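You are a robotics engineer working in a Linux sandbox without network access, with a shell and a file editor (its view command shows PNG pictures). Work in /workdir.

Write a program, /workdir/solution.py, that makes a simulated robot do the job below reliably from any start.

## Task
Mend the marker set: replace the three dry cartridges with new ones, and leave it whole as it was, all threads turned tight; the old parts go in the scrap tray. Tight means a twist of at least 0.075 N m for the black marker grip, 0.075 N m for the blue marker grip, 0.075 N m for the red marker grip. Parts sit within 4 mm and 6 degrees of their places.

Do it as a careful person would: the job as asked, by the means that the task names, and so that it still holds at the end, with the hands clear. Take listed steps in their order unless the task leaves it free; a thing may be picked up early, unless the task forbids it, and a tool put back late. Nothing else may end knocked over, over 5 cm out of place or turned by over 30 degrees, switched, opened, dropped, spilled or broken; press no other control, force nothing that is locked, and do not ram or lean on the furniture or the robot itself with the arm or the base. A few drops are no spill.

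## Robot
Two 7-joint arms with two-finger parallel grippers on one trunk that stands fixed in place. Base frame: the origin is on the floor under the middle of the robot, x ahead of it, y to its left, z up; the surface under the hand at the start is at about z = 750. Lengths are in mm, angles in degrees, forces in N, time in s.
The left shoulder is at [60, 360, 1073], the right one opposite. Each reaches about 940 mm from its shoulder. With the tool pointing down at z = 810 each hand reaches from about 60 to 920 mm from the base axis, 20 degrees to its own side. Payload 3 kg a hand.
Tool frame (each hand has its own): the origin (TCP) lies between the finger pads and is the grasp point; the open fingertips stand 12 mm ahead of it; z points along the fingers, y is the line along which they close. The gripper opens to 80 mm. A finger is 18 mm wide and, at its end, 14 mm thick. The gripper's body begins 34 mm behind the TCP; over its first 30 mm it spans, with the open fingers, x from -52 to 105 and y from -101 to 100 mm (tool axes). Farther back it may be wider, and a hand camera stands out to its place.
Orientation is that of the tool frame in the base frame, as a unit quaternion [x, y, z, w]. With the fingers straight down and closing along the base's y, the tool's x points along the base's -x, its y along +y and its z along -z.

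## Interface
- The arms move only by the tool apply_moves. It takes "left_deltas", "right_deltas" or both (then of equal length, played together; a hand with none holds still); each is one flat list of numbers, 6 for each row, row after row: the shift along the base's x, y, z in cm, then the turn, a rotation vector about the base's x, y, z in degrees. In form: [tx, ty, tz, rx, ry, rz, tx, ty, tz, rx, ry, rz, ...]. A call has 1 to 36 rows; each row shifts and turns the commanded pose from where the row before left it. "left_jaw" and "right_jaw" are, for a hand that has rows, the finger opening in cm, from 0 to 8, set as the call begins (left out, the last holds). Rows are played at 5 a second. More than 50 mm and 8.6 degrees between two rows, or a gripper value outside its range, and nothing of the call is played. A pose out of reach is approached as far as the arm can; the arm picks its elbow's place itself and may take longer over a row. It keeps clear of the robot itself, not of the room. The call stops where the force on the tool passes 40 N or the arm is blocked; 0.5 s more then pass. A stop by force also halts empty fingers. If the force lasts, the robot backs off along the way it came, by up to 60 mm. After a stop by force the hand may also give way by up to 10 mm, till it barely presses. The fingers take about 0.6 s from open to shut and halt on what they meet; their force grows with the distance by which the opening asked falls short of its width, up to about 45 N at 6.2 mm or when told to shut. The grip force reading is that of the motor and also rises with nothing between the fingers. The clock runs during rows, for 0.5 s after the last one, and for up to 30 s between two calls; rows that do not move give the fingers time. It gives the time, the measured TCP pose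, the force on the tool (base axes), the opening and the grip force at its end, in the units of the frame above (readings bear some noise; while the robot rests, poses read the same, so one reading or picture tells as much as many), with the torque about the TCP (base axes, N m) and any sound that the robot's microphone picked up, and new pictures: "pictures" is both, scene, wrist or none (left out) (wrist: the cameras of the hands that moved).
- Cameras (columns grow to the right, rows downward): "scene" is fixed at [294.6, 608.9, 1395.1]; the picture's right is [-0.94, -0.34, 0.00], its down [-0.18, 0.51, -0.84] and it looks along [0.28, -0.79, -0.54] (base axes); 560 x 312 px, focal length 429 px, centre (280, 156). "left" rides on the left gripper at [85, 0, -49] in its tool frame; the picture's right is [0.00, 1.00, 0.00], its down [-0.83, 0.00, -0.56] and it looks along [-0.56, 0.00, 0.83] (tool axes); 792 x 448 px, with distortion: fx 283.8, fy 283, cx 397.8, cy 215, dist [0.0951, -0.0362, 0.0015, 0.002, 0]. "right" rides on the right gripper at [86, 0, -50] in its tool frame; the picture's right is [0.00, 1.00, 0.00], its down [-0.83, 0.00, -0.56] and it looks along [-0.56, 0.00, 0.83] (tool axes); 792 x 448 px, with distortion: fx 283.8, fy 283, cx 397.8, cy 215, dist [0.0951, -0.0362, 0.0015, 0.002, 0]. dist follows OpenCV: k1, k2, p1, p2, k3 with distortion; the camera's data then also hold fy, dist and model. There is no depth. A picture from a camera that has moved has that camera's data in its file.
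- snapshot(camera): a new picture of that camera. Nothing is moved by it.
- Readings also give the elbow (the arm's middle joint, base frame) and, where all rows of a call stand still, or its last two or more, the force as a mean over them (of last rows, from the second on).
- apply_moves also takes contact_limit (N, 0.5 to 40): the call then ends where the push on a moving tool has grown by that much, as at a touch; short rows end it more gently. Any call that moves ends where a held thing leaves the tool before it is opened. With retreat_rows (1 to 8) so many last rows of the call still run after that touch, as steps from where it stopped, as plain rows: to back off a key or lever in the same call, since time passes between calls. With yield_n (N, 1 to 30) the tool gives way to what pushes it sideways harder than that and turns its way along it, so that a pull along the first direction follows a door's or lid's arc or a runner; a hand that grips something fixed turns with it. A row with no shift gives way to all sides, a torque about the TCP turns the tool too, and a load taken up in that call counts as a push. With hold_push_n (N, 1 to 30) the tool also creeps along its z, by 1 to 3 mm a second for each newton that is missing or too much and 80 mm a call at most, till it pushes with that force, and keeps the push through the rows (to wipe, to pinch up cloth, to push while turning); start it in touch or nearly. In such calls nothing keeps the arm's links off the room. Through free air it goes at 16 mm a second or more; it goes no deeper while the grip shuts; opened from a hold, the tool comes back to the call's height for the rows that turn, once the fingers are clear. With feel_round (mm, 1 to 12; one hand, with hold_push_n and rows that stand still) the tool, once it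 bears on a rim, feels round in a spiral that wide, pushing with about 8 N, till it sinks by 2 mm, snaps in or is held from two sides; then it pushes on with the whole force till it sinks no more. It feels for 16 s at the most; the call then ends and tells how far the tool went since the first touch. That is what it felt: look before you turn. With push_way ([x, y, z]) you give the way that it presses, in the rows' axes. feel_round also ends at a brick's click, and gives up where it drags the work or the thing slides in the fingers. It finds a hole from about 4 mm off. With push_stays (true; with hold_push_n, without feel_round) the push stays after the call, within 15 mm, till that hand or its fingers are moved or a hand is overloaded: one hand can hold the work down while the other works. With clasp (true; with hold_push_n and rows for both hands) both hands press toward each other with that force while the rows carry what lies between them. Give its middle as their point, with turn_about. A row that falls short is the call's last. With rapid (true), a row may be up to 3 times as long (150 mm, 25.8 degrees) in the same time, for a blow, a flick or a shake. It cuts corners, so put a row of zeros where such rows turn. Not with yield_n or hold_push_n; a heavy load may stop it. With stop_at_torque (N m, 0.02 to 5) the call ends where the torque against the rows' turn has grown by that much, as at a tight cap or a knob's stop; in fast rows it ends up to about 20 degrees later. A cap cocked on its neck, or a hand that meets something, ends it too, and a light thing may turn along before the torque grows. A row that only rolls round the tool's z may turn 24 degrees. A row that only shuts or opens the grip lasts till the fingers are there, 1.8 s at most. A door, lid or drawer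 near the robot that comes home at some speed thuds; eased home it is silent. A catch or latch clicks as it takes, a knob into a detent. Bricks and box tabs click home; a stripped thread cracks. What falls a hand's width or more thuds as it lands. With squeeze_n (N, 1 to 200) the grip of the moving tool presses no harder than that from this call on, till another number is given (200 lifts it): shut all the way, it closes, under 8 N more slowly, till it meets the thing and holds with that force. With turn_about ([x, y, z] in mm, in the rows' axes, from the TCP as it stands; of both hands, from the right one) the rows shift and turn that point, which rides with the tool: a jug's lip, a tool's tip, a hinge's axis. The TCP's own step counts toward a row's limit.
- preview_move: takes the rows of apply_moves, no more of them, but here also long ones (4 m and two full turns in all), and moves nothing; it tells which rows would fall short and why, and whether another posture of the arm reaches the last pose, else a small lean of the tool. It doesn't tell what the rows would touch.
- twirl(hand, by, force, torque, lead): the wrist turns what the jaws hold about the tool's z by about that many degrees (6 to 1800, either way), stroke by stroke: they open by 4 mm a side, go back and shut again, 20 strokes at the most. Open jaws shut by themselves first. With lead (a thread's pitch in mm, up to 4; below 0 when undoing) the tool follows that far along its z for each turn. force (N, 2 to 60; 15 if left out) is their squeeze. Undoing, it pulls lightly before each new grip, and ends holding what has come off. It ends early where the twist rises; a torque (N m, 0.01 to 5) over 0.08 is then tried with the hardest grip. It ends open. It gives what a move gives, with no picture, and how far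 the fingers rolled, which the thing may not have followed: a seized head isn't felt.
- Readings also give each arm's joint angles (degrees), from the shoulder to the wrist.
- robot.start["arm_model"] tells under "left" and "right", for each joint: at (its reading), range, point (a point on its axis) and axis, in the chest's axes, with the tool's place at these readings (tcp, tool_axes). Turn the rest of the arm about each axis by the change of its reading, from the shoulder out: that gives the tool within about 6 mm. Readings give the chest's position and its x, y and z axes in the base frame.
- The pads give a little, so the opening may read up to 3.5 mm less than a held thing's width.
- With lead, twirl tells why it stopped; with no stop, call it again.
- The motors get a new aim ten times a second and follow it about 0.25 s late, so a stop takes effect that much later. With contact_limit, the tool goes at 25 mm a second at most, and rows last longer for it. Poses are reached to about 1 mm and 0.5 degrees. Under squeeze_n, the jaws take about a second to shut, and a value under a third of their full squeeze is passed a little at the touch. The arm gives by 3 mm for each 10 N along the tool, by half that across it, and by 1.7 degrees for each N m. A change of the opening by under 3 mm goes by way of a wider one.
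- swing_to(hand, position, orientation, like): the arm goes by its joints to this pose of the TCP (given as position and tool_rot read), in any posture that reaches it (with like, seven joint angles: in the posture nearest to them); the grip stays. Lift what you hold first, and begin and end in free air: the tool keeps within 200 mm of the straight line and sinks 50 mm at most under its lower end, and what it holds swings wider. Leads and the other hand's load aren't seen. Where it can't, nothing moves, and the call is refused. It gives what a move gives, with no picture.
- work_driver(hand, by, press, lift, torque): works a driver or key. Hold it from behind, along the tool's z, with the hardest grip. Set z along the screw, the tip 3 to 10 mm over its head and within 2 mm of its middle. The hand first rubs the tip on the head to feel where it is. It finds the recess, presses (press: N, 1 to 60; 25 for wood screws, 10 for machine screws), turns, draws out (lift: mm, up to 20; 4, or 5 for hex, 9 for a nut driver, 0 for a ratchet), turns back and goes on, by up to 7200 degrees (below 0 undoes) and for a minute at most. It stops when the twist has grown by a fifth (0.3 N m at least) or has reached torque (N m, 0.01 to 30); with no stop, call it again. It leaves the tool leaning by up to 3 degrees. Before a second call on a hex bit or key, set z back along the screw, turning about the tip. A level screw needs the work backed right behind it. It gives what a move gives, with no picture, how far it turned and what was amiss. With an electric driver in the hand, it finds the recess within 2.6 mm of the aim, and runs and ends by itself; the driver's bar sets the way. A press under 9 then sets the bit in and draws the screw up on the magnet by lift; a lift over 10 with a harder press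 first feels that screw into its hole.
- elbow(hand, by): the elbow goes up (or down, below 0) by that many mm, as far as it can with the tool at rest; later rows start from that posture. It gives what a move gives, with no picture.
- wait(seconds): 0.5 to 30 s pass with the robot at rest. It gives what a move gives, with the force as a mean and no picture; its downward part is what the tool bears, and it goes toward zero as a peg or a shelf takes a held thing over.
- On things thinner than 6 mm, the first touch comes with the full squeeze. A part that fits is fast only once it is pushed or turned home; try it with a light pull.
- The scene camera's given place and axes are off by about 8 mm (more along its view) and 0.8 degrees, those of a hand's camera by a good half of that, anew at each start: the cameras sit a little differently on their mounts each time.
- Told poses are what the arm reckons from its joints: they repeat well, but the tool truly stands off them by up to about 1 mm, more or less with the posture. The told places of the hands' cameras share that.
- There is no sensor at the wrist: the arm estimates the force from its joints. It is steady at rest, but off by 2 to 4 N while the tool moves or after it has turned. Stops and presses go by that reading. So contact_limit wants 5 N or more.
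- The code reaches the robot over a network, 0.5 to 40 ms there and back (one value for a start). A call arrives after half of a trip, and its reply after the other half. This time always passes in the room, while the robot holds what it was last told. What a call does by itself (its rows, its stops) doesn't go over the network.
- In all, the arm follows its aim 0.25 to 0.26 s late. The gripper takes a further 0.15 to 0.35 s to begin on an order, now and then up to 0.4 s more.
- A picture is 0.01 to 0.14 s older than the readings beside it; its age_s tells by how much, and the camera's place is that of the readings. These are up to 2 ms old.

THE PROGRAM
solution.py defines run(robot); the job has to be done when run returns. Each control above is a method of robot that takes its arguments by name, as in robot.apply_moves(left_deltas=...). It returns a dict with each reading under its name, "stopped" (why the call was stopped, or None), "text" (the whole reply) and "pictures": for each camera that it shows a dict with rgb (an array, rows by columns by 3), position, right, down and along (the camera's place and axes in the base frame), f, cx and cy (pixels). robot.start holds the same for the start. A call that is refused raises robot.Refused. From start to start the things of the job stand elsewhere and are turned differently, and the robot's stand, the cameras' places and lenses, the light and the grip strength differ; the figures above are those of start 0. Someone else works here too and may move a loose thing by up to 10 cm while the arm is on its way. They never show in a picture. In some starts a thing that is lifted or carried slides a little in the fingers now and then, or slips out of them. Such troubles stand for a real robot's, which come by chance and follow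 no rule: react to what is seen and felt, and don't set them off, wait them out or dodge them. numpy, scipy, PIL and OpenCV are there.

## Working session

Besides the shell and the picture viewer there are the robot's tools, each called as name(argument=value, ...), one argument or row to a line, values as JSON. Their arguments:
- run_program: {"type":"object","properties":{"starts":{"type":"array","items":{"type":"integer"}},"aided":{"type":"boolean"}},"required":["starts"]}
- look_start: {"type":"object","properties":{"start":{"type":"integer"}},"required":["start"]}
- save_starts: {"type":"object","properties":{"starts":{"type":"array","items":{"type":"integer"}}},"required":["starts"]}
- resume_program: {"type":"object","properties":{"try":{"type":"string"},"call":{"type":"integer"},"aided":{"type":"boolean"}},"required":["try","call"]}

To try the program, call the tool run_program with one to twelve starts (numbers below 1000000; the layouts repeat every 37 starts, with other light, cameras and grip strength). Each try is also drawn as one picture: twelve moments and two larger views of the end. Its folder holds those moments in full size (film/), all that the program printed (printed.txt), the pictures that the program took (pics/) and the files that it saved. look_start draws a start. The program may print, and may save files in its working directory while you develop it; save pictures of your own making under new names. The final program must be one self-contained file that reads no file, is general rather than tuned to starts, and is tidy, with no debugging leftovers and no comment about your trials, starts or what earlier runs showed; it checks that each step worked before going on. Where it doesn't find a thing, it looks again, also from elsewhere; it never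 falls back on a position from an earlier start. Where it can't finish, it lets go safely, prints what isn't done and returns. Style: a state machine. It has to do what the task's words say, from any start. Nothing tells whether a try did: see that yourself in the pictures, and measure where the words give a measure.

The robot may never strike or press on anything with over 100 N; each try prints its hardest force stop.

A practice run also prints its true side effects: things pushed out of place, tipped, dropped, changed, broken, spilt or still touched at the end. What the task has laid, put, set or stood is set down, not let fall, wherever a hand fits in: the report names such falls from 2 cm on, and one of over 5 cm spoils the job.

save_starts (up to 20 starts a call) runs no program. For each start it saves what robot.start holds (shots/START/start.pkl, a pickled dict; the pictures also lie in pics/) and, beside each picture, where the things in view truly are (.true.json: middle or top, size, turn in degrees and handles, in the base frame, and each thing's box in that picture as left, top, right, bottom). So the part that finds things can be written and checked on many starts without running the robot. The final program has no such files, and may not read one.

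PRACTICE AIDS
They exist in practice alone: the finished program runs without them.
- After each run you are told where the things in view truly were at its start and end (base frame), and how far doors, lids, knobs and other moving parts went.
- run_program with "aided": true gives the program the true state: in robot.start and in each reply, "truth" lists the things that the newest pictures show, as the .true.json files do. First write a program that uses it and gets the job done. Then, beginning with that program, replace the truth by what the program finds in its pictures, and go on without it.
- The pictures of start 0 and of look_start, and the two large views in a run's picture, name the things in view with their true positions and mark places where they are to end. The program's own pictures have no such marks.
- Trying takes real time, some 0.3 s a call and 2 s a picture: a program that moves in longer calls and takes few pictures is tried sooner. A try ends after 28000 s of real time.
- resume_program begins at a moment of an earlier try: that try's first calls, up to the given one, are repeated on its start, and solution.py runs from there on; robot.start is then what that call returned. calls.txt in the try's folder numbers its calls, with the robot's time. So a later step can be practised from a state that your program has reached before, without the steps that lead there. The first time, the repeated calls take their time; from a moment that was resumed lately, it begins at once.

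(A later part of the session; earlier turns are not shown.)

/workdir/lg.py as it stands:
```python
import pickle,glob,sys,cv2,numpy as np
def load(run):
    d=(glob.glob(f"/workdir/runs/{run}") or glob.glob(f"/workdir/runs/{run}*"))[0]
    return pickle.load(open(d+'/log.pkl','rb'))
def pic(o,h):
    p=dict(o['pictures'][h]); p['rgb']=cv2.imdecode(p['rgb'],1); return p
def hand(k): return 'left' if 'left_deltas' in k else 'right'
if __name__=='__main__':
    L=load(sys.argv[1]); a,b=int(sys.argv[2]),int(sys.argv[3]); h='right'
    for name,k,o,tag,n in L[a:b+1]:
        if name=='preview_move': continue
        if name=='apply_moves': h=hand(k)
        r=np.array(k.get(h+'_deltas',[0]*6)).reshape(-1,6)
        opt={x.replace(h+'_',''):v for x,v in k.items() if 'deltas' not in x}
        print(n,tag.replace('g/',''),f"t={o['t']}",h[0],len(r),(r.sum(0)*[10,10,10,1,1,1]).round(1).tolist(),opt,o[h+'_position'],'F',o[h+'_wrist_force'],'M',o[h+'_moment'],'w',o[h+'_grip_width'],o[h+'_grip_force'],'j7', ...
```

run_program(
  starts=[43,44,45,46,47,48],
  aided=true,
)

```text
start 43: the program ran to its end; ended at 988 s after 513 calls; force stops 0; side effects: none; picture: runs/018_start43/film.png
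truly, at the start (base frame, mm): black marker barrel middle [729.0, -47.0, 792.0], turned -90.0 degrees; ink cartridge middle [805.0, -40.0, 802.0], turned -107.0 degrees; blue marker barrel middle [729.0, -105.0, 792.0], turned -90.0 degrees; ink cartridge middle [830.0, 42.0, 802.0], turned -107.0 degrees; red marker barrel middle [729.0, -163.0, 792.0], turned -90.0 degrees; ink cartridge middle [818.0, 1.0, 802.0], turned -107.0 degrees; black marker grip middle [729.0, -47.0, 854.0], turned -90.0 degrees; black marker cap middle [729.0, -47.0, 876.0], turned -90.0 degrees; blue marker grip middle [729.0, -105.0, 854.0], turned -90.0 degrees; blue marker cap middle [729.0, -105.0, 876.0], turned -90.0 degrees; red marker grip middle [729.0, -163.0, 854.0], turned -90.0 degrees; red marker cap middle [729.0, -163.0, 876.0], turned -90.0 degrees; scrap tray top [845.0, -238.0, 754.0], turned -96.0 degrees; refill holder middle [725.0, -105.0, 767.0], turned -90.0 degrees
truly, at the end (base frame, mm): black marker barrel middle [729.0, -47.0, 792.0], turned -91.0 degrees; ink cartridge middle [729.0, -47.0, 806.0], turned -108.0 degrees; blue marker barrel middle [729.0, -105.0, 792.0], turned -88.0 degrees; ink cartridge middle [728.0, -105.0, 806.0], turned -96.0 degrees; red marker barrel middle [729.0, -163.0, 792.0], turned -89.0 degrees; ink cartridge middle [729.0, -163.0, 806.0], turned 14.0 degrees; black marker grip middle [782.0, -345.0, 761.0], turned -89.0 degrees; black marker cap middle [805.0, -344.0, 760.0], turned -89.0 degrees; blue marker grip middle [729.0, -105.0, 854.0], turned 91.0 degrees; blue marker cap middle [729.0, -105.0, 876.0], turned 91.0 degrees; red marker grip middle [729.0, -163.0, 854.0], turned 173.0 degrees; red marker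 cap middle [729.0, -163.0, 876.0], turned 173.0 degrees; dry cartridge middle [835.0, -237.0, 760.0], turned 174.0 degrees; dry cartridge middle [817.0, -232.0, 760.0], turned 174.0 degrees; dry cartridge middle [861.0, -245.0, 760.0], turned -21.0 degrees; scrap tray top [844.0, -238.0, 754.0], turned -96.0 degrees
SURV.#0 UNSC.blag#30 PARK.blag#57 TOSS park: the black grip has slipped out of the fingers
RECO.blag#64 [found black grip table mid [ 811. -359.  760.] axis [-0.38, 0.92, 0.0]] UNSC.blug#75 PARK.blug#98 UNSC.redg#108 PARK.redg#131 FETC.blad#141 SCRA.blad#149 FETC.blud#159 SCRA.blud#167 FETC.redd#177 SCRA.redd#185 PPPPPTOSS scrap: the dry red cartridge has slipped out of the fingers
RECO.redd#197 [found dry red cartridge table mid [ 723. -353.  755.] axis [0.9, -0.43, -0.01]] FETC.redd#208 SCRA.redd#216 FETC.blan#226 INSE.blan#234 FETC.blun#243 INSE.blun#253 FETC.redn#262   #272 t=520.9 red.new:fetch/move DROP lift 24  p=[817.4, 0.1, 910.1] w=0.0
fetch: the new red cartridge has slipped out of the fingers
RECO.redn#272 [found new red cartridge block mid [817.  -0. 801.] axis [0.0, 0.0, 1.0]] FETC.redn#283 INSE.redn#291 FETC.blag#300 fetch: the black grip is not where it should be
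RECO.blag#304 FETC.blag#316 FIT.blag#329   #333 t=608.1 black.grip:fit/carry/approach/try_travel/move stopped in row 3 (right hand): the held thing left the tool; the commanded pose is now the  p=[738.8, -383.3, 784.6] w=2.1
TOSS fit: the black grip has slipped out of the fingers
RECO.blag#336 [found black grip table mid [ 763. -401.  760.] axis [0.21, 0.98, 0.01]] FETC.blag#347 fetch: the black grip has slid in the fingers
RECO.blag#354   #355 t=668.3 black.grip:recover/rise/move stopped in row 3 (right hand): the held thing left the tool; the commanded pose is now the  p=[760.4, -410.5, 835.9] w=0.0
recover: the black grip has slipped out of the fingers
RECO.blag#355 [found black grip lost mid [ 762. -401.  761.] axis [0.2, 0.98, -0.01]] [found black grip table mid [ 767. -388.  760.] axis [0.13, 0.99, 0.01]] FETC.blag#379 FIT.blag#386 [held black grip #391 [-0.7  0.4 10.7] turn 1.4] fit: the holder is not where it was
RECO.blag#391 FIT.blag#403 fit: no hand can reach a pose to put on the black grip
GIVE.blag#403 LAY.blag#403 FETC.blug#411 FIT.blug#418 TIGH.blug#427 FETC.redg#455 FIT.redg#462 TIGH.redg#471 INSP.#499 red marker: mended
blue marker: mended
black marker: its grip is not on tight
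calls 510 robot time 987.5 real 1729 cpu 260

start 44: the program ran to its end; ended at 924 s after 492 calls; force stops 0; side effects: none; picture: runs/018_start44/film.png
truly, at the start (base frame, mm): black marker barrel middle [629.0, 103.0, 792.0], turned -90.0 degrees; ink cartridge middle [728.0, 88.0, 802.0], turned -85.0 degrees; blue marker barrel middle [629.0, 45.0, 792.0], turned -90.0 degrees; ink cartridge middle [721.0, 174.0, 802.0], turned -85.0 degrees; red marker barrel middle [629.0, -13.0, 792.0], turned -90.0 degrees; ink cartridge middle [725.0, 131.0, 802.0], turned -85.0 degrees; black marker grip middle [629.0, 103.0, 854.0], turned -90.0 degrees; black marker cap middle [629.0, 103.0, 876.0], turned -90.0 degrees; blue marker grip middle [629.0, 45.0, 854.0], turned -90.0 degrees; blue marker cap middle [629.0, 45.0, 876.0], turned -90.0 degrees; red marker grip middle [629.0, -13.0, 854.0], turned -90.0 degrees; red marker cap middle [629.0, -13.0, 876.0], turned -90.0 degrees; scrap tray top [732.0, -37.0, 754.0], turned -90.0 degrees; refill holder middle [625.0, 45.0, 767.0], turned -90.0 degrees; scrap tray middle [732.0, -37.0, 761.0], turned -90.0 degrees; cartridge holder middle [739.0, 132.0, 765.0], turned -85.0 degrees
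truly, at the end (base frame, mm): black marker barrel middle [629.0, 103.0, 792.0], turned -90.0 degrees; blue marker barrel middle [629.0, 45.0, 792.0], turned -90.0 degrees; red marker barrel middle [629.0, -13.0, 792.0], turned -91.0 degrees; ink cartridge middle [629.0, -13.0, 806.0], turned -99.0 degrees; black marker grip middle [629.0, 103.0, 854.0], turned -53.0 degrees; black marker cap middle [629.0, 103.0, 876.0], turned -53.0 degrees; blue marker grip middle [629.0, 45.0, 854.0], turned -93.0 degrees; blue marker cap middle [629.0, 45.0, 876.0], turned -93.0 degrees; red marker grip middle [629.0, -13.0, 854.0], turned 79.0 degrees; red marker cap middle [629.0, -13.0, 876.0], turned 79.0 degrees; dry cartridge middle [710.0, -33.0, 760.0], turned 0.0 degrees; dry cartridge middle [758.0, -38.0, 760.0], turned 0.0 degrees; dry cartridge middle [733.0, -32.0, 760.0], turned 179.0 degrees; scrap tray top [732.0, -37.0, 754.0], turned -90.0 degrees
truly, parts that move: pen tin lid turns from 0 (shut) to 172 (open) degrees: -0 at the start, -0 to -0 on the way, -0 at the end
SURV.#0 UNSC.blag#31 PARK.blag#56 UNSC.blug#66 PARK.blug#89 TOSS park: the blue grip has slipped out of the fingers
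RECO.blug#96 [found blue grip table mid [ 602. -194.  763.] axis [0.44, 0.9, -0.01]] UNSC.redg#108 PARK.redg#134 park: there is no table under the red grip
RECO.redg#139 PARK.redg#149 FETC.blad#159 SCRA.blad#167 FETC.blud#177 SCRA.blud#185 TOSS scrap: the dry blue cartridge has slipped out of the fingers
RECO.blud#193 [found dry blue cartridge table mid [ 680. -200.  758.] axis [-0.47, 0.88, 0.01]] FETC.blud#204 SCRA.blud#212 FETC.redd#222 SCRA.redd#230 FETC.blan#240 INSE.blan#250 FETC.blun#259 INSE.blun#269 FETC.redn#278   #286 t=535.1 red.new:fetch/move DROP lift 27  p=[726.6, 131.1, 912.8] w=0.0
fetch: the new red cartridge has slipped out of the fingers
RECO.redn#286 [found new red cartridge block mid [724. 131. 805.] axis [0.0, 0.0, 1.0]] FETC.redn#297 INSE.redn#305 FETC.blug#314 FIT.blug#322 [held blue grip #325 [0. 0. 0.] turn 0.0] TIGH.blug#331 FETC.blag#359   #370 t=688.8 black.grip:fetch/move DROP lift 38  p=[566.9, 148.1, 859.9] w=0.0
fetch: the black grip has slipped out of the fingers
RECO.blag#370 [found black grip table mid [568. 147. 787.] axis [0.0, 0.0, 1.0]] FETC.blag#381 FIT.blag#388 TIGH.blag#397 FETC.redg#427 FIT.redg#435 TIGH.redg#444 INSP.#474 red marker: mended
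blue marker: mended
black marker: mended
calls 486 robot time 923.8 real 1554 cpu 165

start 45: the program ran to its end; ended at 883 s after 473 calls; force stops 0; side effects: none; picture: runs/018_start45/film.png
truly, at the start (base frame, mm): black marker barrel middle [679.0, 103.0, 792.0], turned -90.0 degrees; ink cartridge middle [795.0, 71.0, 802.0], turned -67.0 degrees; blue marker barrel middle [679.0, 45.0, 792.0], turned -90.0 degrees; ink cartridge middle [761.0, 150.0, 802.0], turned -67.0 degrees; red marker barrel middle [679.0, -13.0, 792.0], turned -90.0 degrees; ink cartridge middle [778.0, 110.0, 802.0], turned -67.0 degrees; black marker grip middle [679.0, 103.0, 854.0], turned -90.0 degrees; black marker cap middle [679.0, 103.0, 876.0], turned -90.0 degrees; blue marker grip middle [679.0, 45.0, 854.0], turned -90.0 degrees; blue marker cap middle [679.0, 45.0, 876.0], turned -90.0 degrees; red marker grip middle [679.0, -13.0, 854.0], turned -90.0 degrees; red marker cap middle [679.0, -13.0, 876.0], turned -90.0 degrees; scrap tray top [791.0, -107.0, 754.0], turned -109.0 degrees; scrap tray middle [791.0, -107.0, 761.0], turned -109.0 degrees; refill holder middle [675.0, 45.0, 767.0], turned -90.0 degrees
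truly, at the end (base frame, mm): black marker barrel middle [679.0, 103.0, 792.0], turned -91.0 degrees; blue marker barrel middle [679.0, 45.0, 792.0], turned -91.0 degrees; red marker barrel middle [678.0, -14.0, 792.0], turned -90.0 degrees; ink cartridge middle [678.0, -13.0, 806.0], turned -76.0 degrees; black marker grip middle [679.0, 103.0, 854.0], turned -139.0 degrees; black marker cap middle [679.0, 103.0, 876.0], turned -139.0 degrees; blue marker grip middle [679.0, 45.0, 854.0], turned 15.0 degrees; blue marker cap middle [679.0, 45.0, 876.0], turned 15.0 degrees; red marker grip middle [678.0, -14.0, 854.0], turned 73.0 degrees; red marker cap middle [678.0, -14.0, 876.0], turned 73.0 degrees; dry cartridge middle [786.0, -103.0, 760.0], turned 161.0 degrees; dry cartridge middle [766.0, -94.0, 760.0], turned 160.0 degrees; dry cartridge middle [808.0, -111.0, 760.0], turned 160.0 degrees; scrap tray top [793.0, -106.0, 754.0], turned -110.0 degrees
SURV.#0 UNSC.blag#30 PARK.blag#55 UNSC.blug#65 PARK.blug#88 TOSS park: the blue grip has slipped out of the fingers
RECO.blug#95 [found blue grip table mid [ 646. -161.  760.] axis [0.36, 0.93, -0.02]] UNSC.redg#106 PARK.redg#132 FETC.blad#142   #150 t=300.3 black.dry:fetch/move DROP lift 81  p=[678.1, 103.6, 955.5] w=0.0
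fetch: the dry black cartridge has slipped out of the fingers
RECO.blad#150 [found dry black cartridge barrel mid [677. 103. 806.] axis [0.0, 0.0, 1.0]] FETC.blad#162 SCRA.blad#170 FETC.blud#180 SCRA.blud#188 FETC.redd#198 SCRA.redd#206 FETC.blan#216   #227 t=453.6 black.new:fetch/move DROP lift 39  p=[796.8, 70.2, 910.2] w=0.0
fetch: the new black cartridge has slipped out of the fingers
RECO.blan#227 [found new black cartridge block mid [795.  69. 802.] axis [0.0, 0.0, 1.0]] FETC.blan#238 INSE.blan#246 FETC.blun#255 INSE.blun#263 FETC.redn#272 INSE.redn#280 FETC.blug#289 FIT.blug#300 TOSS fit: the blue grip has slipped out of the fingers
RECO.blug#307 [found blue grip table mid [ 610. -213.  760.] axis [-0.76, 0.65, -0.01]] FETC.blug#318 FIT.blug#329 [held blue grip #332 [0. 0. 0.] turn 0.0] TIGH.blug#338 FETC.blag#366 FIT.blag#373 TIGH.blag#382 FETC.redg#410 FIT.redg#417 TIGH.redg#426 INSP.#456 red marker: mended
blue marker: mended
black marker: mended
calls 467 robot time 883.1 real 1432 cpu 153

start 46: the program ran to its end; ended at 1159 s after 513 calls; force stops 1, the hardest at 40 N; side effects: ink blue on the floor; dry cartridge was let fall 4 cm into its place; picture: runs/018_start46/film.png
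truly, at the start (base frame, mm): black marker barrel middle [729.0, 53.0, 792.0], turned -90.0 degrees; ink cartridge middle [845.0, 28.0, 802.0], turned -56.0 degrees; blue marker barrel middle [729.0, -5.0, 792.0], turned -90.0 degrees; ink cartridge middle [797.0, 100.0, 802.0], turned -56.0 degrees; red marker barrel middle [729.0, -63.0, 792.0], turned -90.0 degrees; ink cartridge middle [821.0, 64.0, 802.0], turned -56.0 degrees; black marker grip middle [729.0, 53.0, 854.0], turned -90.0 degrees; black marker cap middle [729.0, 53.0, 876.0], turned -90.0 degrees; blue marker grip middle [729.0, -5.0, 854.0], turned -90.0 degrees; blue marker cap middle [729.0, -5.0, 876.0], turned -90.0 degrees; red marker grip middle [729.0, -63.0, 854.0], turned -90.0 degrees; red marker cap middle [729.0, -63.0, 876.0], turned -90.0 degrees; scrap tray top [782.0, -173.0, 754.0], turned -90.0 degrees; scrap tray middle [782.0, -173.0, 761.0], turned -90.0 degrees; refill holder middle [725.0, -5.0, 767.0], turned -90.0 degrees; cartridge holder middle [832.0, 72.0, 765.0], turned -56.0 degrees
truly, at the end (base frame, mm): black marker barrel middle [717.0, 50.0, 792.0], turned -85.0 degrees; blue marker barrel middle [721.0, -8.0, 792.0], turned -85.0 degrees; ink cartridge middle [520.0, 350.0, 6.0], turned 158.0 degrees; red marker barrel middle [726.0, -66.0, 792.0], turned -83.0 degrees; ink cartridge middle [726.0, -66.0, 806.0], turned -62.0 degrees; black marker grip middle [717.0, 50.0, 854.0], turned -59.0 degrees; black marker cap middle [717.0, 50.0, 876.0], turned -59.0 degrees; blue marker grip middle [725.0, -258.0, 780.0], turned 152.0 degrees; blue marker cap middle [725.0, -258.0, 803.0], turned 152.0 degrees; red marker grip middle [813.0, -60.0, 761.0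], turned -92.0 degrees; red marker cap middle [791.0, -62.0, 760.0], turned -92.0 degrees; dry cartridge middle [807.0, -171.0, 760.0], turned -1.0 degrees; dry cartridge middle [782.0, -141.0, 771.0], turned 69.0 degrees; dry cartridge middle [780.0, -171.0, 760.0], turned -178.0 degrees; scrap tray top [782.0, -173.0, 754.0], turned -90.0 degrees
] axis [0.84, -0.54, -0.0]] FETC.redd#186 SCRA.redd#194 FETC.blan#204 INSE.blan#217 FETC.blun#226   #234 t=458.6 blue.new:fetch/move stopped in row 3 (left hand): the held thing left the tool; the commanded pose is now the   p=[797.7, 100.0, 886.3] w=0.0
fetch: the new blue cartridge has slipped out of the fingers
RECO.blun#234 [found new blue cartridge block mid [798. 100. 803.] axis [0.0, 0.0, 1.0]] FETC.blun#245 INSE.blun#253   #258 t=489.2 blue.new:insert/carry/approach/try_travel/move  ['heard: thud, thud'] p=[685.5, 171.1, 836.3] w=45.2
TOSS insert: the new blue cartridge has slipped out of the fingers
RECO.blun#260 [found new blue cartridge lost mid [695. 187. 885.] axis [-0.24, -0.44, 0.87]] PPPPP[found new blue cartridge lost mid [695. 187. 885.] axis [-0.24, -0.44, 0.87]] recover: not to be seen: new blue cartridge
RECO.blun#286 [found new blue cartridge lost mid [695. 187. 885.] axis [-0.24, -0.44, 0.87]] PPPPP[found new blue cartridge lost mid [695. 187. 885.] axis [-0.24, -0.44, 0.87]] recover: not to be seen: new blue cartridge
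RECO.blun#310 [found new blue cartridge lost mid [695. 187. 885.] axis [-0.24, -0.44, 0.87]] PPPPP[found new blue cartridge lost mid [695. 187. 885.] axis [-0.24, -0.44, 0.87]] recover: not to be seen: new blue cartridge
RECO.blun#334 [found new blue cartridge lost mid [695. 187. 885.] axis [-0.24, -0.44, 0.87]] PPPPP[found new blue cartridge lost mid [695. 187. 885.] axis [-0.24, -0.44, 0.87]] recover: not to be seen: new blue cartridge
RECO.blun#358 [found new blue cartridge lost mid [695. 187. 885.] axis [-0.24, -0.44, 0.87]] PPPPP[found new blue cartridge lost mid [695. 187. 885.] axis [-0.24, -0.44, 0.87]] recover: not to be seen: new blue cartridge
GIVE.blun#382 FETC.redn#383 INSE.redn#391 FETC.blag#400 FIT.blag#408 FETC.blud#417 SCRA.blud#424   #430 t=985.3 blue.dry:scrap/put_down/move stopped in row 3 (left hand): the force on the tool passed its limit at 40 N (the readings  p=[750.4, -135.0, 815.9] w=11.0
TIGH.blag#436 FETC.redg#474 FIT.redg#484 TOSS fit: the red grip has slipped out of the fingers
RECO.redg#491 [found red grip table mid [810. -60. 761.] axis [-1.0, -0.06, -0.01]] [found new blue cartridge lost mid [695. 187. 885.] axis [-0.24, -0.44, 0.87]] INSP.#502 [found new blue cartridge lost mid [695. 187. 885.] axis [-0.24, -0.44, 0.87]] red marker: its grip is not on tight
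blue marker: it has no new cartridge, its grip is not on tight
black marker: mended
calls 513 robot time 1158.8 real 2123 cpu 572

start 47: the program ran to its end; ended at 980 s after 553 calls; force stops 0; side effects: none; picture: runs/018_start47/film.png
truly, at the start (base frame, mm): black marker barrel middle [679.0, -47.0, 792.0], turned -90.0 degrees; ink cartridge middle [743.0, -41.0, 802.0], turned -93.0 degrees; blue marker barrel middle [679.0, -105.0, 792.0], turned -90.0 degrees; ink cartridge middle [747.0, 45.0, 802.0], turned -93.0 degrees; red marker barrel middle [679.0, -163.0, 792.0], turned -90.0 degrees; ink cartridge middle [745.0, 2.0, 802.0], turned -93.0 degrees; black marker grip middle [679.0, -47.0, 854.0], turned -90.0 degrees; black marker cap middle [679.0, -47.0, 876.0], turned -90.0 degrees; blue marker grip middle [679.0, -105.0, 854.0], turned -90.0 degrees; blue marker cap middle [679.0, -105.0, 876.0], turned -90.0 degrees; red marker grip middle [679.0, -163.0, 854.0], turned -90.0 degrees; red marker cap middle [679.0, -163.0, 876.0], turned -90.0 degrees; scrap tray top [781.0, -181.0, 754.0], turned -85.0 degrees; refill holder middle [675.0, -105.0, 767.0], turned -90.0 degrees; scrap tray middle [781.0, -181.0, 761.0], turned -85.0 degrees; cartridge holder middle [759.0, 1.0, 765.0], turned -93.0 degrees
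truly, at the end (base frame, mm): black marker barrel middle [680.0, -47.0, 792.0], turned -89.0 degrees; ink cartridge middle [680.0, -47.0, 806.0], turned -164.0 degrees; blue marker barrel middle [679.0, -105.0, 792.0], turned -88.0 degrees; ink cartridge middle [679.0, -104.0, 806.0], turned -82.0 degrees; red marker barrel middle [678.0, -163.0, 792.0], turned -92.0 degrees; black marker grip middle [680.0, -47.0, 854.0], turned -136.0 degrees; black marker cap middle [680.0, -47.0, 876.0], turned -136.0 degrees; blue marker grip middle [679.0, -105.0, 854.0], turned 171.0 degrees; blue marker cap middle [679.0, -105.0, 876.0], turned 171.0 degrees; red marker grip middle [678.0, -163.0, 854.0], turned 122.0 degrees; red marker cap middle [678.0, -163.0, 876.0], turned 122.0 degrees; dry cartridge middle [794.0, -180.0, 760.0], turned 11.0 degrees; dry cartridge middle [810.0, -177.0, 760.0], turned 11.0 degrees; dry cartridge middle [778.0, -181.0, 760.0], turned -167.0 degrees; scrap tray top [796.0, -183.0, 754.0], turned -75.0 degrees; scrap tray middle [796.0, -183.0, 761.0], turned -75.0 degrees
SURV.#0 UNSC.blag#30 PARK.blag#57 UNSC.blug#67 PARK.blug#90 UNSC.redg#100 PARK.redg#123 TOSS park: the red grip has slipped out of the fingers
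RECO.redg#130 [found red grip table mid [ 650. -326.  760.] axis [0.47, -0.88, -0.02]] FETC.blad#141 SCRA.blad#150 FETC.blud#162 PPPPPSCRA.blud#175 FETC.redd#185 PPPPPSCRA.redd#198 TOSS scrap: the dry red cartridge has slipped out of the fingers
RECO.redd#205 [found dry red cartridge table mid [ 701. -277.  755.] axis [-0.06, -1.0, -0.01]] FETC.redd#216 SCRA.redd#223   #226 red.dry:scrap/look MOVED scrap tray [781.0, -181.0, 754.0] -85.0 -> [796.0, -183.0, 754.0] -75.0
scrap: the tray is not where it was
RECO.redd#226 SCRA.redd#236 FETC.blan#246 INSE.blan#254 FETC.blun#268 INSE.blun#279 FETC.redn#288   #299 t=539.3 red.new:fetch/move DROP lift 40  p=[745.8, 2.2, 910.7] w=0.0
fetch: the new red cartridge has slipped out of the fingers
RECO.redn#299 [found new red cartridge block mid [745.   3. 801.] axis [0.0, 0.0, 1.0]] FETC.redn#311 INSE.redn#319 FETC.redg#328 FIT.redg#336 PPPPPTOSS fit: the red grip has slipped out of the fingers
RECO.redg#348 [found red grip table mid [ 792. -333.  760.] axis [0.86, -0.52, -0.01]] FETC.redg#361 LAY.redg#368 FETC.redg#377 LAY.redg#387 FETC.redg#396 FIT.redg#403 PPPPP[held red grip #411 [0. 0. 0.] turn 0.0] TIGH.redg#417 FETC.blag#445 FIT.blag#455 TIGH.blag#464 FETC.blug#494 FIT.blug#501 TIGH.blug#510 INSP.#538 red marker: mended
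blue marker: mended
black marker: mended
calls 550 robot time 980.0 real 1674 cpu 165

start 48: the program ran to its end; ended at 1023 s after 557 calls; force stops 0; side effects: none; picture: runs/018_start48/film.png
truly, at the start (base frame, mm): black marker barrel middle [729.0, 103.0, 792.0], turned -90.0 degrees; ink cartridge middle [796.0, 85.0, 802.0], turned -89.0 degrees; blue marker barrel middle [729.0, 45.0, 792.0], turned -90.0 degrees; ink cartridge middle [795.0, 171.0, 802.0], turned -89.0 degrees; red marker barrel middle [729.0, -13.0, 792.0], turned -90.0 degrees; ink cartridge middle [796.0, 128.0, 802.0], turned -89.0 degrees; black marker grip middle [729.0, 103.0, 854.0], turned -90.0 degrees; black marker cap middle [729.0, 103.0, 876.0], turned -90.0 degrees; blue marker grip middle [729.0, 45.0, 854.0], turned -90.0 degrees; blue marker cap middle [729.0, 45.0, 876.0], turned -90.0 degrees; red marker grip middle [729.0, -13.0, 854.0], turned -90.0 degrees; red marker cap middle [729.0, -13.0, 876.0], turned -90.0 degrees; scrap tray top [835.0, -116.0, 754.0], turned -90.0 degrees; refill holder middle [725.0, 45.0, 767.0], turned -90.0 degrees
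truly, at the end (base frame, mm): black marker barrel middle [729.0, 104.0, 792.0], turned -90.0 degrees; blue marker barrel middle [729.0, 45.0, 792.0], turned -90.0 degrees; red marker barrel middle [729.0, -13.0, 792.0], turned -89.0 degrees; ink cartridge middle [730.0, -145.0, 756.0], turned 99.0 degrees; black marker grip middle [729.0, 104.0, 854.0], turned -138.0 degrees; black marker cap middle [729.0, 104.0, 876.0], turned -138.0 degrees; blue marker grip middle [729.0, 45.0, 854.0], turned 71.0 degrees; blue marker cap middle [729.0, 45.0, 876.0], turned 71.0 degrees; red marker grip middle [669.0, -64.0, 780.0], turned 125.0 degrees; red marker cap middle [669.0, -64.0, 803.0], turned 125.0 degrees; dry cartridge middle [850.0, -114.0, 760.0], turned 153.0 degrees; dry cartridge middle [805.0, -118.0, 760.0], turned 1.0 degrees; dry cartridge middle [819.0, -113.0, 760.0], turned 179.0 degrees; scrap tray top [835.0, -116.0, 754.0], turned -90.0 degrees
SURV.#0 UNSC.blag#30 PARK.blag#55 UNSC.blug#65 PARK.blug#88 TOSS park: the blue grip has slipped out of the fingers
RECO.blug#95 [found blue grip table mid [ 674. -199.  760.] axis [-0.69, 0.73, -0.01]] UNSC.redg#107 PARK.redg#134 FETC.blad#144 SCRA.blad#153 FETC.blud#163 SCRA.blud#171 TOSS scrap: the dry blue cartridge has slipped out of the fingers
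RECO.blud#179 [found dry blue cartridge table mid [ 747. -143.  755.] axis [-0.22, 0.98, 0.0]] FETC.blud#190 SCRA.blud#198 FETC.redd#208 SCRA.redd#216 FETC.blan#226 INSE.blan#236 FETC.blun#245 INSE.blun#253 FETC.redn#262 INSE.redn#270 TOSS insert: the new red cartridge has slipped out of the fingers
RECO.redn#277 [found new red cartridge table mid [ 722. -135.  755.] axis [-0.97, -0.23, -0.0]] FETC.redn#288 LAY.redn#299 FETC.redn#308 LAY.redn#315 FETC.redn#324 LAY.redn#331 FETC.redn#340 LAY.redn#347 FETC.redn#358 LAY.redn#365 GIVE.redn#374 FETC.blug#376 fetch: the blue grip is not where it should be
RECO.blug#379 FETC.blug#389 fetch: the blue grip cannot be gripped
RECO.blug#413 FETC.blug#423   #431 t=779.0 blue.grip:fetch/move DROP lift 38  p=[669.7, -210.5, 807.1] w=0.0
fetch: the blue grip has slipped out of the fingers
RECO.blug#431 [found blue grip table mid [ 657. -204.  760.] axis [-0.96, 0.26, -0.0]] FETC.blug#443 FIT.blug#452 [held blue grip #455 [0. 0. 0.] turn 0.0] TIGH.blug#471 FETC.blag#500 FIT.blag#507 TIGH.blag#516 INSP.#544 [found new red cartridge lost mid [ 730. -195.  754.] axis [-0.97, -0.25, 0.01]] red marker: it has no new cartridge, its grip is not on tight
blue marker: mended
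black marker: mended
calls 555 robot time 1023.4 real 1717 cpu 234
```

```bash
cd /workdir; head -c 900 runs/018_start46/printed.txt; echo; python3 lg.py 018_start46 417 436 | cut -c1-210; echo; python3 lg.py 018_start47 216 226 | cut -c1-200;  NC=3 Z=0.66 python3 sh.py 018_start46 419,420,421,427,435 018_start47 215,218,219,226
```

```text
SURV.#0 UNSC.blag#30 PARK.blag#55 UNSC.blug#65 PARK.blug#91 TOSS park: the blue grip has slipped out of the fingers
RECO.blug#98 [found blue grip table mid [ 726. -257.  785.] axis [0.0, 0.0, 1.0]] UNSC.redg#109 PARK.redg#132 FETC.blad#142 SCRA.blad#150 FETC.blud#160 SCRA.blud#168 TOSS scrap: the dry blue cartridge has slipped out of the fingers
RECO.blud#175 [found dry blue cartridge table mid [742. 104. 756.] axis [0.84, -0.54, -0.0]] FETC.redd#186 SCRA.redd#194 FETC.blan#204 INSE.blan#217 FETC.blun#226   #234 t=458.6 blue.new:fetch/move stopped in row 3 (left hand): the held thing left the tool; the commanded pose is now the   p=[797.7, 100.0, 886.3] w=0.0
fetch: the new blue cartridge has slipped out of the fingers
RECO.blun#234 [found new blue cartridge block mid [798. 100. 803.] axis [0.0, 0.0, 1.0]] FETC.blun#245 INSE.blun#253   #258 t=489.2 blue.new:insert/carry/approach/try_trav
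417 black.grip:fit/move t=966.4 l 2 [0.0, 0.0, 58.0, 0.0, 0.0, 0.0] {} [729.4, 52.4, 923.8] F [0.1, -1.1, -1.5] M [0.34, -0.03, 0.1] w 32.5 0.0 j7 46.9 
419 blue.dry:fetch/take/approach/try_travel/move t=971.2 l 14 [-17.3, 70.2, -39.0, -0.1, -0.3, -82.4] {} [712.9, 123.1, 886.2] F [-3.5, -0.4, -1.7] M [-0.07, -0.28, 0.13] w 32.5 0.1 j7 -35.5 
420 blue.dry:fetch/take/find/look t=971.9 l 1 [-0.5, -0.3, -0.6, 0.2, -0.1, -0.0] {'pictures': 'wrist'} [711.8, 122.9, 884.6] F [-2.9, -0.5, -1.2] M [0.0, -0.31, 0.12] w 32.5 0.1 j7 -35.1 
421 blue.dry:fetch/take/move t=973.2 l 3 [0.3, 0.1, -92.2, -0.0, 0.1, 0.1] {} [712.6, 122.7, 792.4] F [-1.5, -1.1, -2.0] M [0.04, -0.08, 0.14] w 32.5 0.1 j7 -35.2 
422 blue.dry:fetch/take/feel t=974.9 l 3 [0.0, 0.0, -28.0, 0.0, 0.0, 0.0] {'contact_limit': 5} [712.6, 122.8, 764.1] F [-1.3, 1.9, 0.3] M [-0.24, -0.24, 0.13] w 32.5 0.1 j7 -35.2 
423 blue.dry:fetch/take t=976.6 l 2 [0.0, 0.0, 0.0, 0.0, 0.0, 0.0] {'squeeze_n': 22.0, 'jaw': 0.0} [714.0, 125.2, 765.1] F [2.8, 3.9, -0.7] M [0.08, -0.22, 0.35] w 13.6 16.7 j7 -35.0 
424 blue.dry:fetch/move t=978.2 l 3 [0.0, 0.0, 45.0, 0.0, 0.0, 0.0] {} [712.8, 124.0, 809.3] F [2.0, 3.3, -3.2] M [0.14, -0.32, 0.25] w 11.0 16.8 j7 -35.0 
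426 blue.dry:scrap/carry/approach/try_travel/move t=981.9 l 13 [39.6, -257.5, 87.7, -38.1, -25.3, -8.1] {} [752.7, -134.8, 897.7] F [-6.0, 0.3, -0.1] M [0.22, -0.51, 0.39] w 11.0 16.2 j7 -56.9 
427 blue.dry:scrap/look t=982.6 l 1 [-0.6, 0.2, -0.3, -0.1, -0.0, -0.1] {'pictures': 'wrist'} [751.8, -134.0, 897.4] F [-4.4, 0.4, 0.0] M [0.18, -0.41, 0.2] w 11.0 16.6 j7 -57.0 
429 blue.dry:scrap/travel/try_travel/move t=984.0 l 4 [-0.8, -0.5, -0.1, -0.1, -0.0, -0.0] {} [751.3, -134.6, 896.4] F [-3.5, 0.0, 1.3] M [0.29, -0.32, 0.14] w 11.0 16.4 j7 -57.0 
430 blue.dry:scrap/put_down/move t=985.3 l 3 [-0.2, -0.1, -99.4, -0.1, -0.1, -0.0] {} [750.4, -135.0, 815.9] F [-1.6, 0.7, 0.4] M [0.08, -0.23, 0.08] w 11.0 16.9 j7 -59.5 STOP
431 blue.dry:scrap/put_down/feel t=986.4 l 11 [0.0, 0.0, -43.7, 0.0, 0.0, 0.0] {'contact_limit': 5} [750.4, -135.2, 815.5] F [-1.8, 0.8, 3.1] M [0.31, 0.08, 0.06] w 11.0 16.6 j7 -59.9 STOP
432 blue.dry:scrap/put_down/feel t=987.1 l 1 [0.0, 0.0, 0.5, 0.0, 0.0, 0.0] {} [750.4, -135.3, 815.5] F [-2.1, 1.2, 1.4] M [0.21, -0.07, 0.03] w 11.0 16.7 j7 -59.9 
433 blue.dry:scrap/put_down/feel t=988.3 l 22 [0.0, 0.0, -43.7, 0.0, 0.0, 0.0] {'contact_limit': 5} [750.3, -135.0, 815.4] F [-0.1, 0.1, 5.6] M [0.3, 0.15, -0.06] w 11.0 15.8 j7 -59.9 STOP
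434 blue.dry:scrap/put_down/let_go t=989.5 l 1 [0.0, 0.0, 0.0, 0.0, 0.0, 0.0] {'jaw': 2.0} [750.3, -134.9, 815.9] F [1.1, 0.1, 3.7] M [0.26, 0.03, -0.09] w 20.0 0.0 j7 -60.3 
435 blue.dry:scrap/put_down/move t=990.4 l 2 [0.0, 0.0, 71.9, 0.0, 0.0, 0.0] {} [750.5, -135.2, 886.8] F [1.4, -0.1, 1.1] M [0.0, 0.14, -0.12] w 20.0 0.1 j7 -56.4 
436 blue.dry:scrap/put_down/find/look t=991.1 l 1 [0.0, 0.0, 0.0, 0.0, 0.0, 0.0] {'pictures': 'wrist'} [750.6, -135.4, 887.4] F [0.9, -0.6, 1.2] M [0.02, 0.11, 0.0] w 20.0 0.1 j7 -56.5 

216 red.dry:recover/look_from/look t=388.9 r 1 [-0.1, -0.0, 0.5, -0.0, -0.1, -0.1] {'pictures': 'wrist'} [699.7, -174.6, 980.0] F [0.5, 0.2, 1.7] M [-0.22, 0.12, 0.14] w 33.0 0.1 j7 -57.6 
218 red.dry:fetch/take/approach/try_travel/move t=421.1 r 8 [-0.4, -138.5, -95.3, 0.3, -0.1, -3.3] {} [698.9, -313.6, 883.9] F [-0.1, 2.4, 1.9] M [-0.21, 0.14, 0.18] w 33.0 0.0 j7 -69.3 
219 red.dry:fetch/take/find/look t=421.8 r 1 [0.3, 0.3, 0.4, -0.1, -0.1, 0.2] {'pictures': 'wrist'} [699.7, -312.6, 885.3] F [0.1, 0.4, 2.4] M [0.07, 0.11, 0.13] w 33.0 0.0 j7 -69.5 
220 red.dry:fetch/take/move t=423.1 r 3 [-0.1, -0.2, -95.0, -0.5, 0.2, -0.2] {} [699.7, -313.3, 789.7] F [0.2, 1.1, 1.8] M [-0.26, 0.02, 0.11] w 33.0 0.0 j7 -70.2 
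221 red.dry:fetch/take/feel t=424.8 r 3 [0.0, 0.0, -28.0, 0.0, 0.0, 0.0] {'contact_limit': 5} [699.5, -312.9, 762.2] F [0.6, 0.7, 2.5] M [0.05, 0.13, 0.11] w 33.0 0.0 j7 -71.5 
222 red.dry:fetch/take t=427.4 r 2 [0.0, 0.0, 0.0, 0.0, 0.0, 0.0] {'squeeze_n': 22.0, 'jaw': 0.0} [699.7, -313.1, 762.1] F [-1.4, 0.0, 3.4] M [0.13, 0.04, 0.03] w 11.1 18.3 j7 -71.5 
223 red.dry:fetch/move t=428.5 r 3 [0.0, 0.0, 45.0, 0.0, 0.0, 0.0] {} [699.6, -312.8, 806.2] F [-1.3, 0.4, -1.6] M [-0.04, -0.16, -0.02] w 11.1 18.2 j7 -70.4 
225 red.dry:scrap/carry/approach/try_travel/move t=431.1 r 9 [57.4, 100.8, 108.4, -17.5, 2.9, 28.0] {} [756.7, -211.8, 915.4] F [-0.6, -0.5, -0.4] M [0.02, -0.08, -0.13] w 11.1 18.2 j7 -74.8 
226 red.dry:scrap/look t=431.8 r 1 [0.1, -0.2, 0.1, -0.1, 0.2, 0.2] {'pictures': 'wrist'} [756.7, -212.1, 915.7] F [-1.3, 0.5, 0.1] M [-0.06, -0.1, -0.11] w 11.1 18.5 j7 -75.1 
4
```

```bash
cd /workdir && ls && wc -l src/* && cat build.sh && cat ed.py
```

```text
aimerr.py
base.py
build.sh
cal
cam0.py
core.py
ed.py
fl.py
layouts.py
lg.py
mont.py
pics
pp.sh
runs
sh.py
shots
show.py
solution.py
solution_dev_015.py
solution_dev_016.py
solution_truth_014.py
src
src_014
src_016
start0
t_aim.py
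t_band.py
t_cal.py
t_geo.py
t_held.py
t_hook.py
t_lost.py
t_map.py
t_plan.py
t_replay.py
t_search.py
t_show.py
t_survey.py
t_tray.py
t_x.py
tab.py
v
vt.py
    82 src/10_head.py
    96 src/20_plan.py
   138 src/30_arm.py
   231 src/40_vision.py
   149 src/50_bench.py
   336 src/55_eyes.py
   224 src/60_choice.py
   410 src/70_job.py
    68 src/dev_drop.py
   157 src/dev_log.py
   110 src/dev_truth.py
    47 src/exp_torque.py
  2048 total
#!/bin/bash
# build.sh dev | drop | final
cd /workdir
core="src/10_head.py src/20_plan.py src/30_arm.py src/40_vision.py src/50_bench.py src/55_eyes.py src/60_choice.py src/70_job.py"
case $1 in
dev) cat $core src/dev_log.py > solution.py;;
drop) cat $core src/dev_log.py src/dev_drop.py > solution.py;;
final) cat $core > solution.py;;
esac
cat $core > core.py
python3 -c "import ast;ast.parse(open('solution.py').read())" && wc -l solution.py
def sub(path, old, new):
    path='/workdir/src/'+path
    s=open(path).read()
    assert s.count(old)==1, (path, old, s.count(old))
    open(path,'w').write(s.replace(old,new))
H,P,A,V,B,Y,C,J,D='10_head.py 20_plan.py 30_arm.py 40_vision.py 50_bench.py 55_eyes.py 60_choice.py 70_job.py dev_log.py'.split()
```

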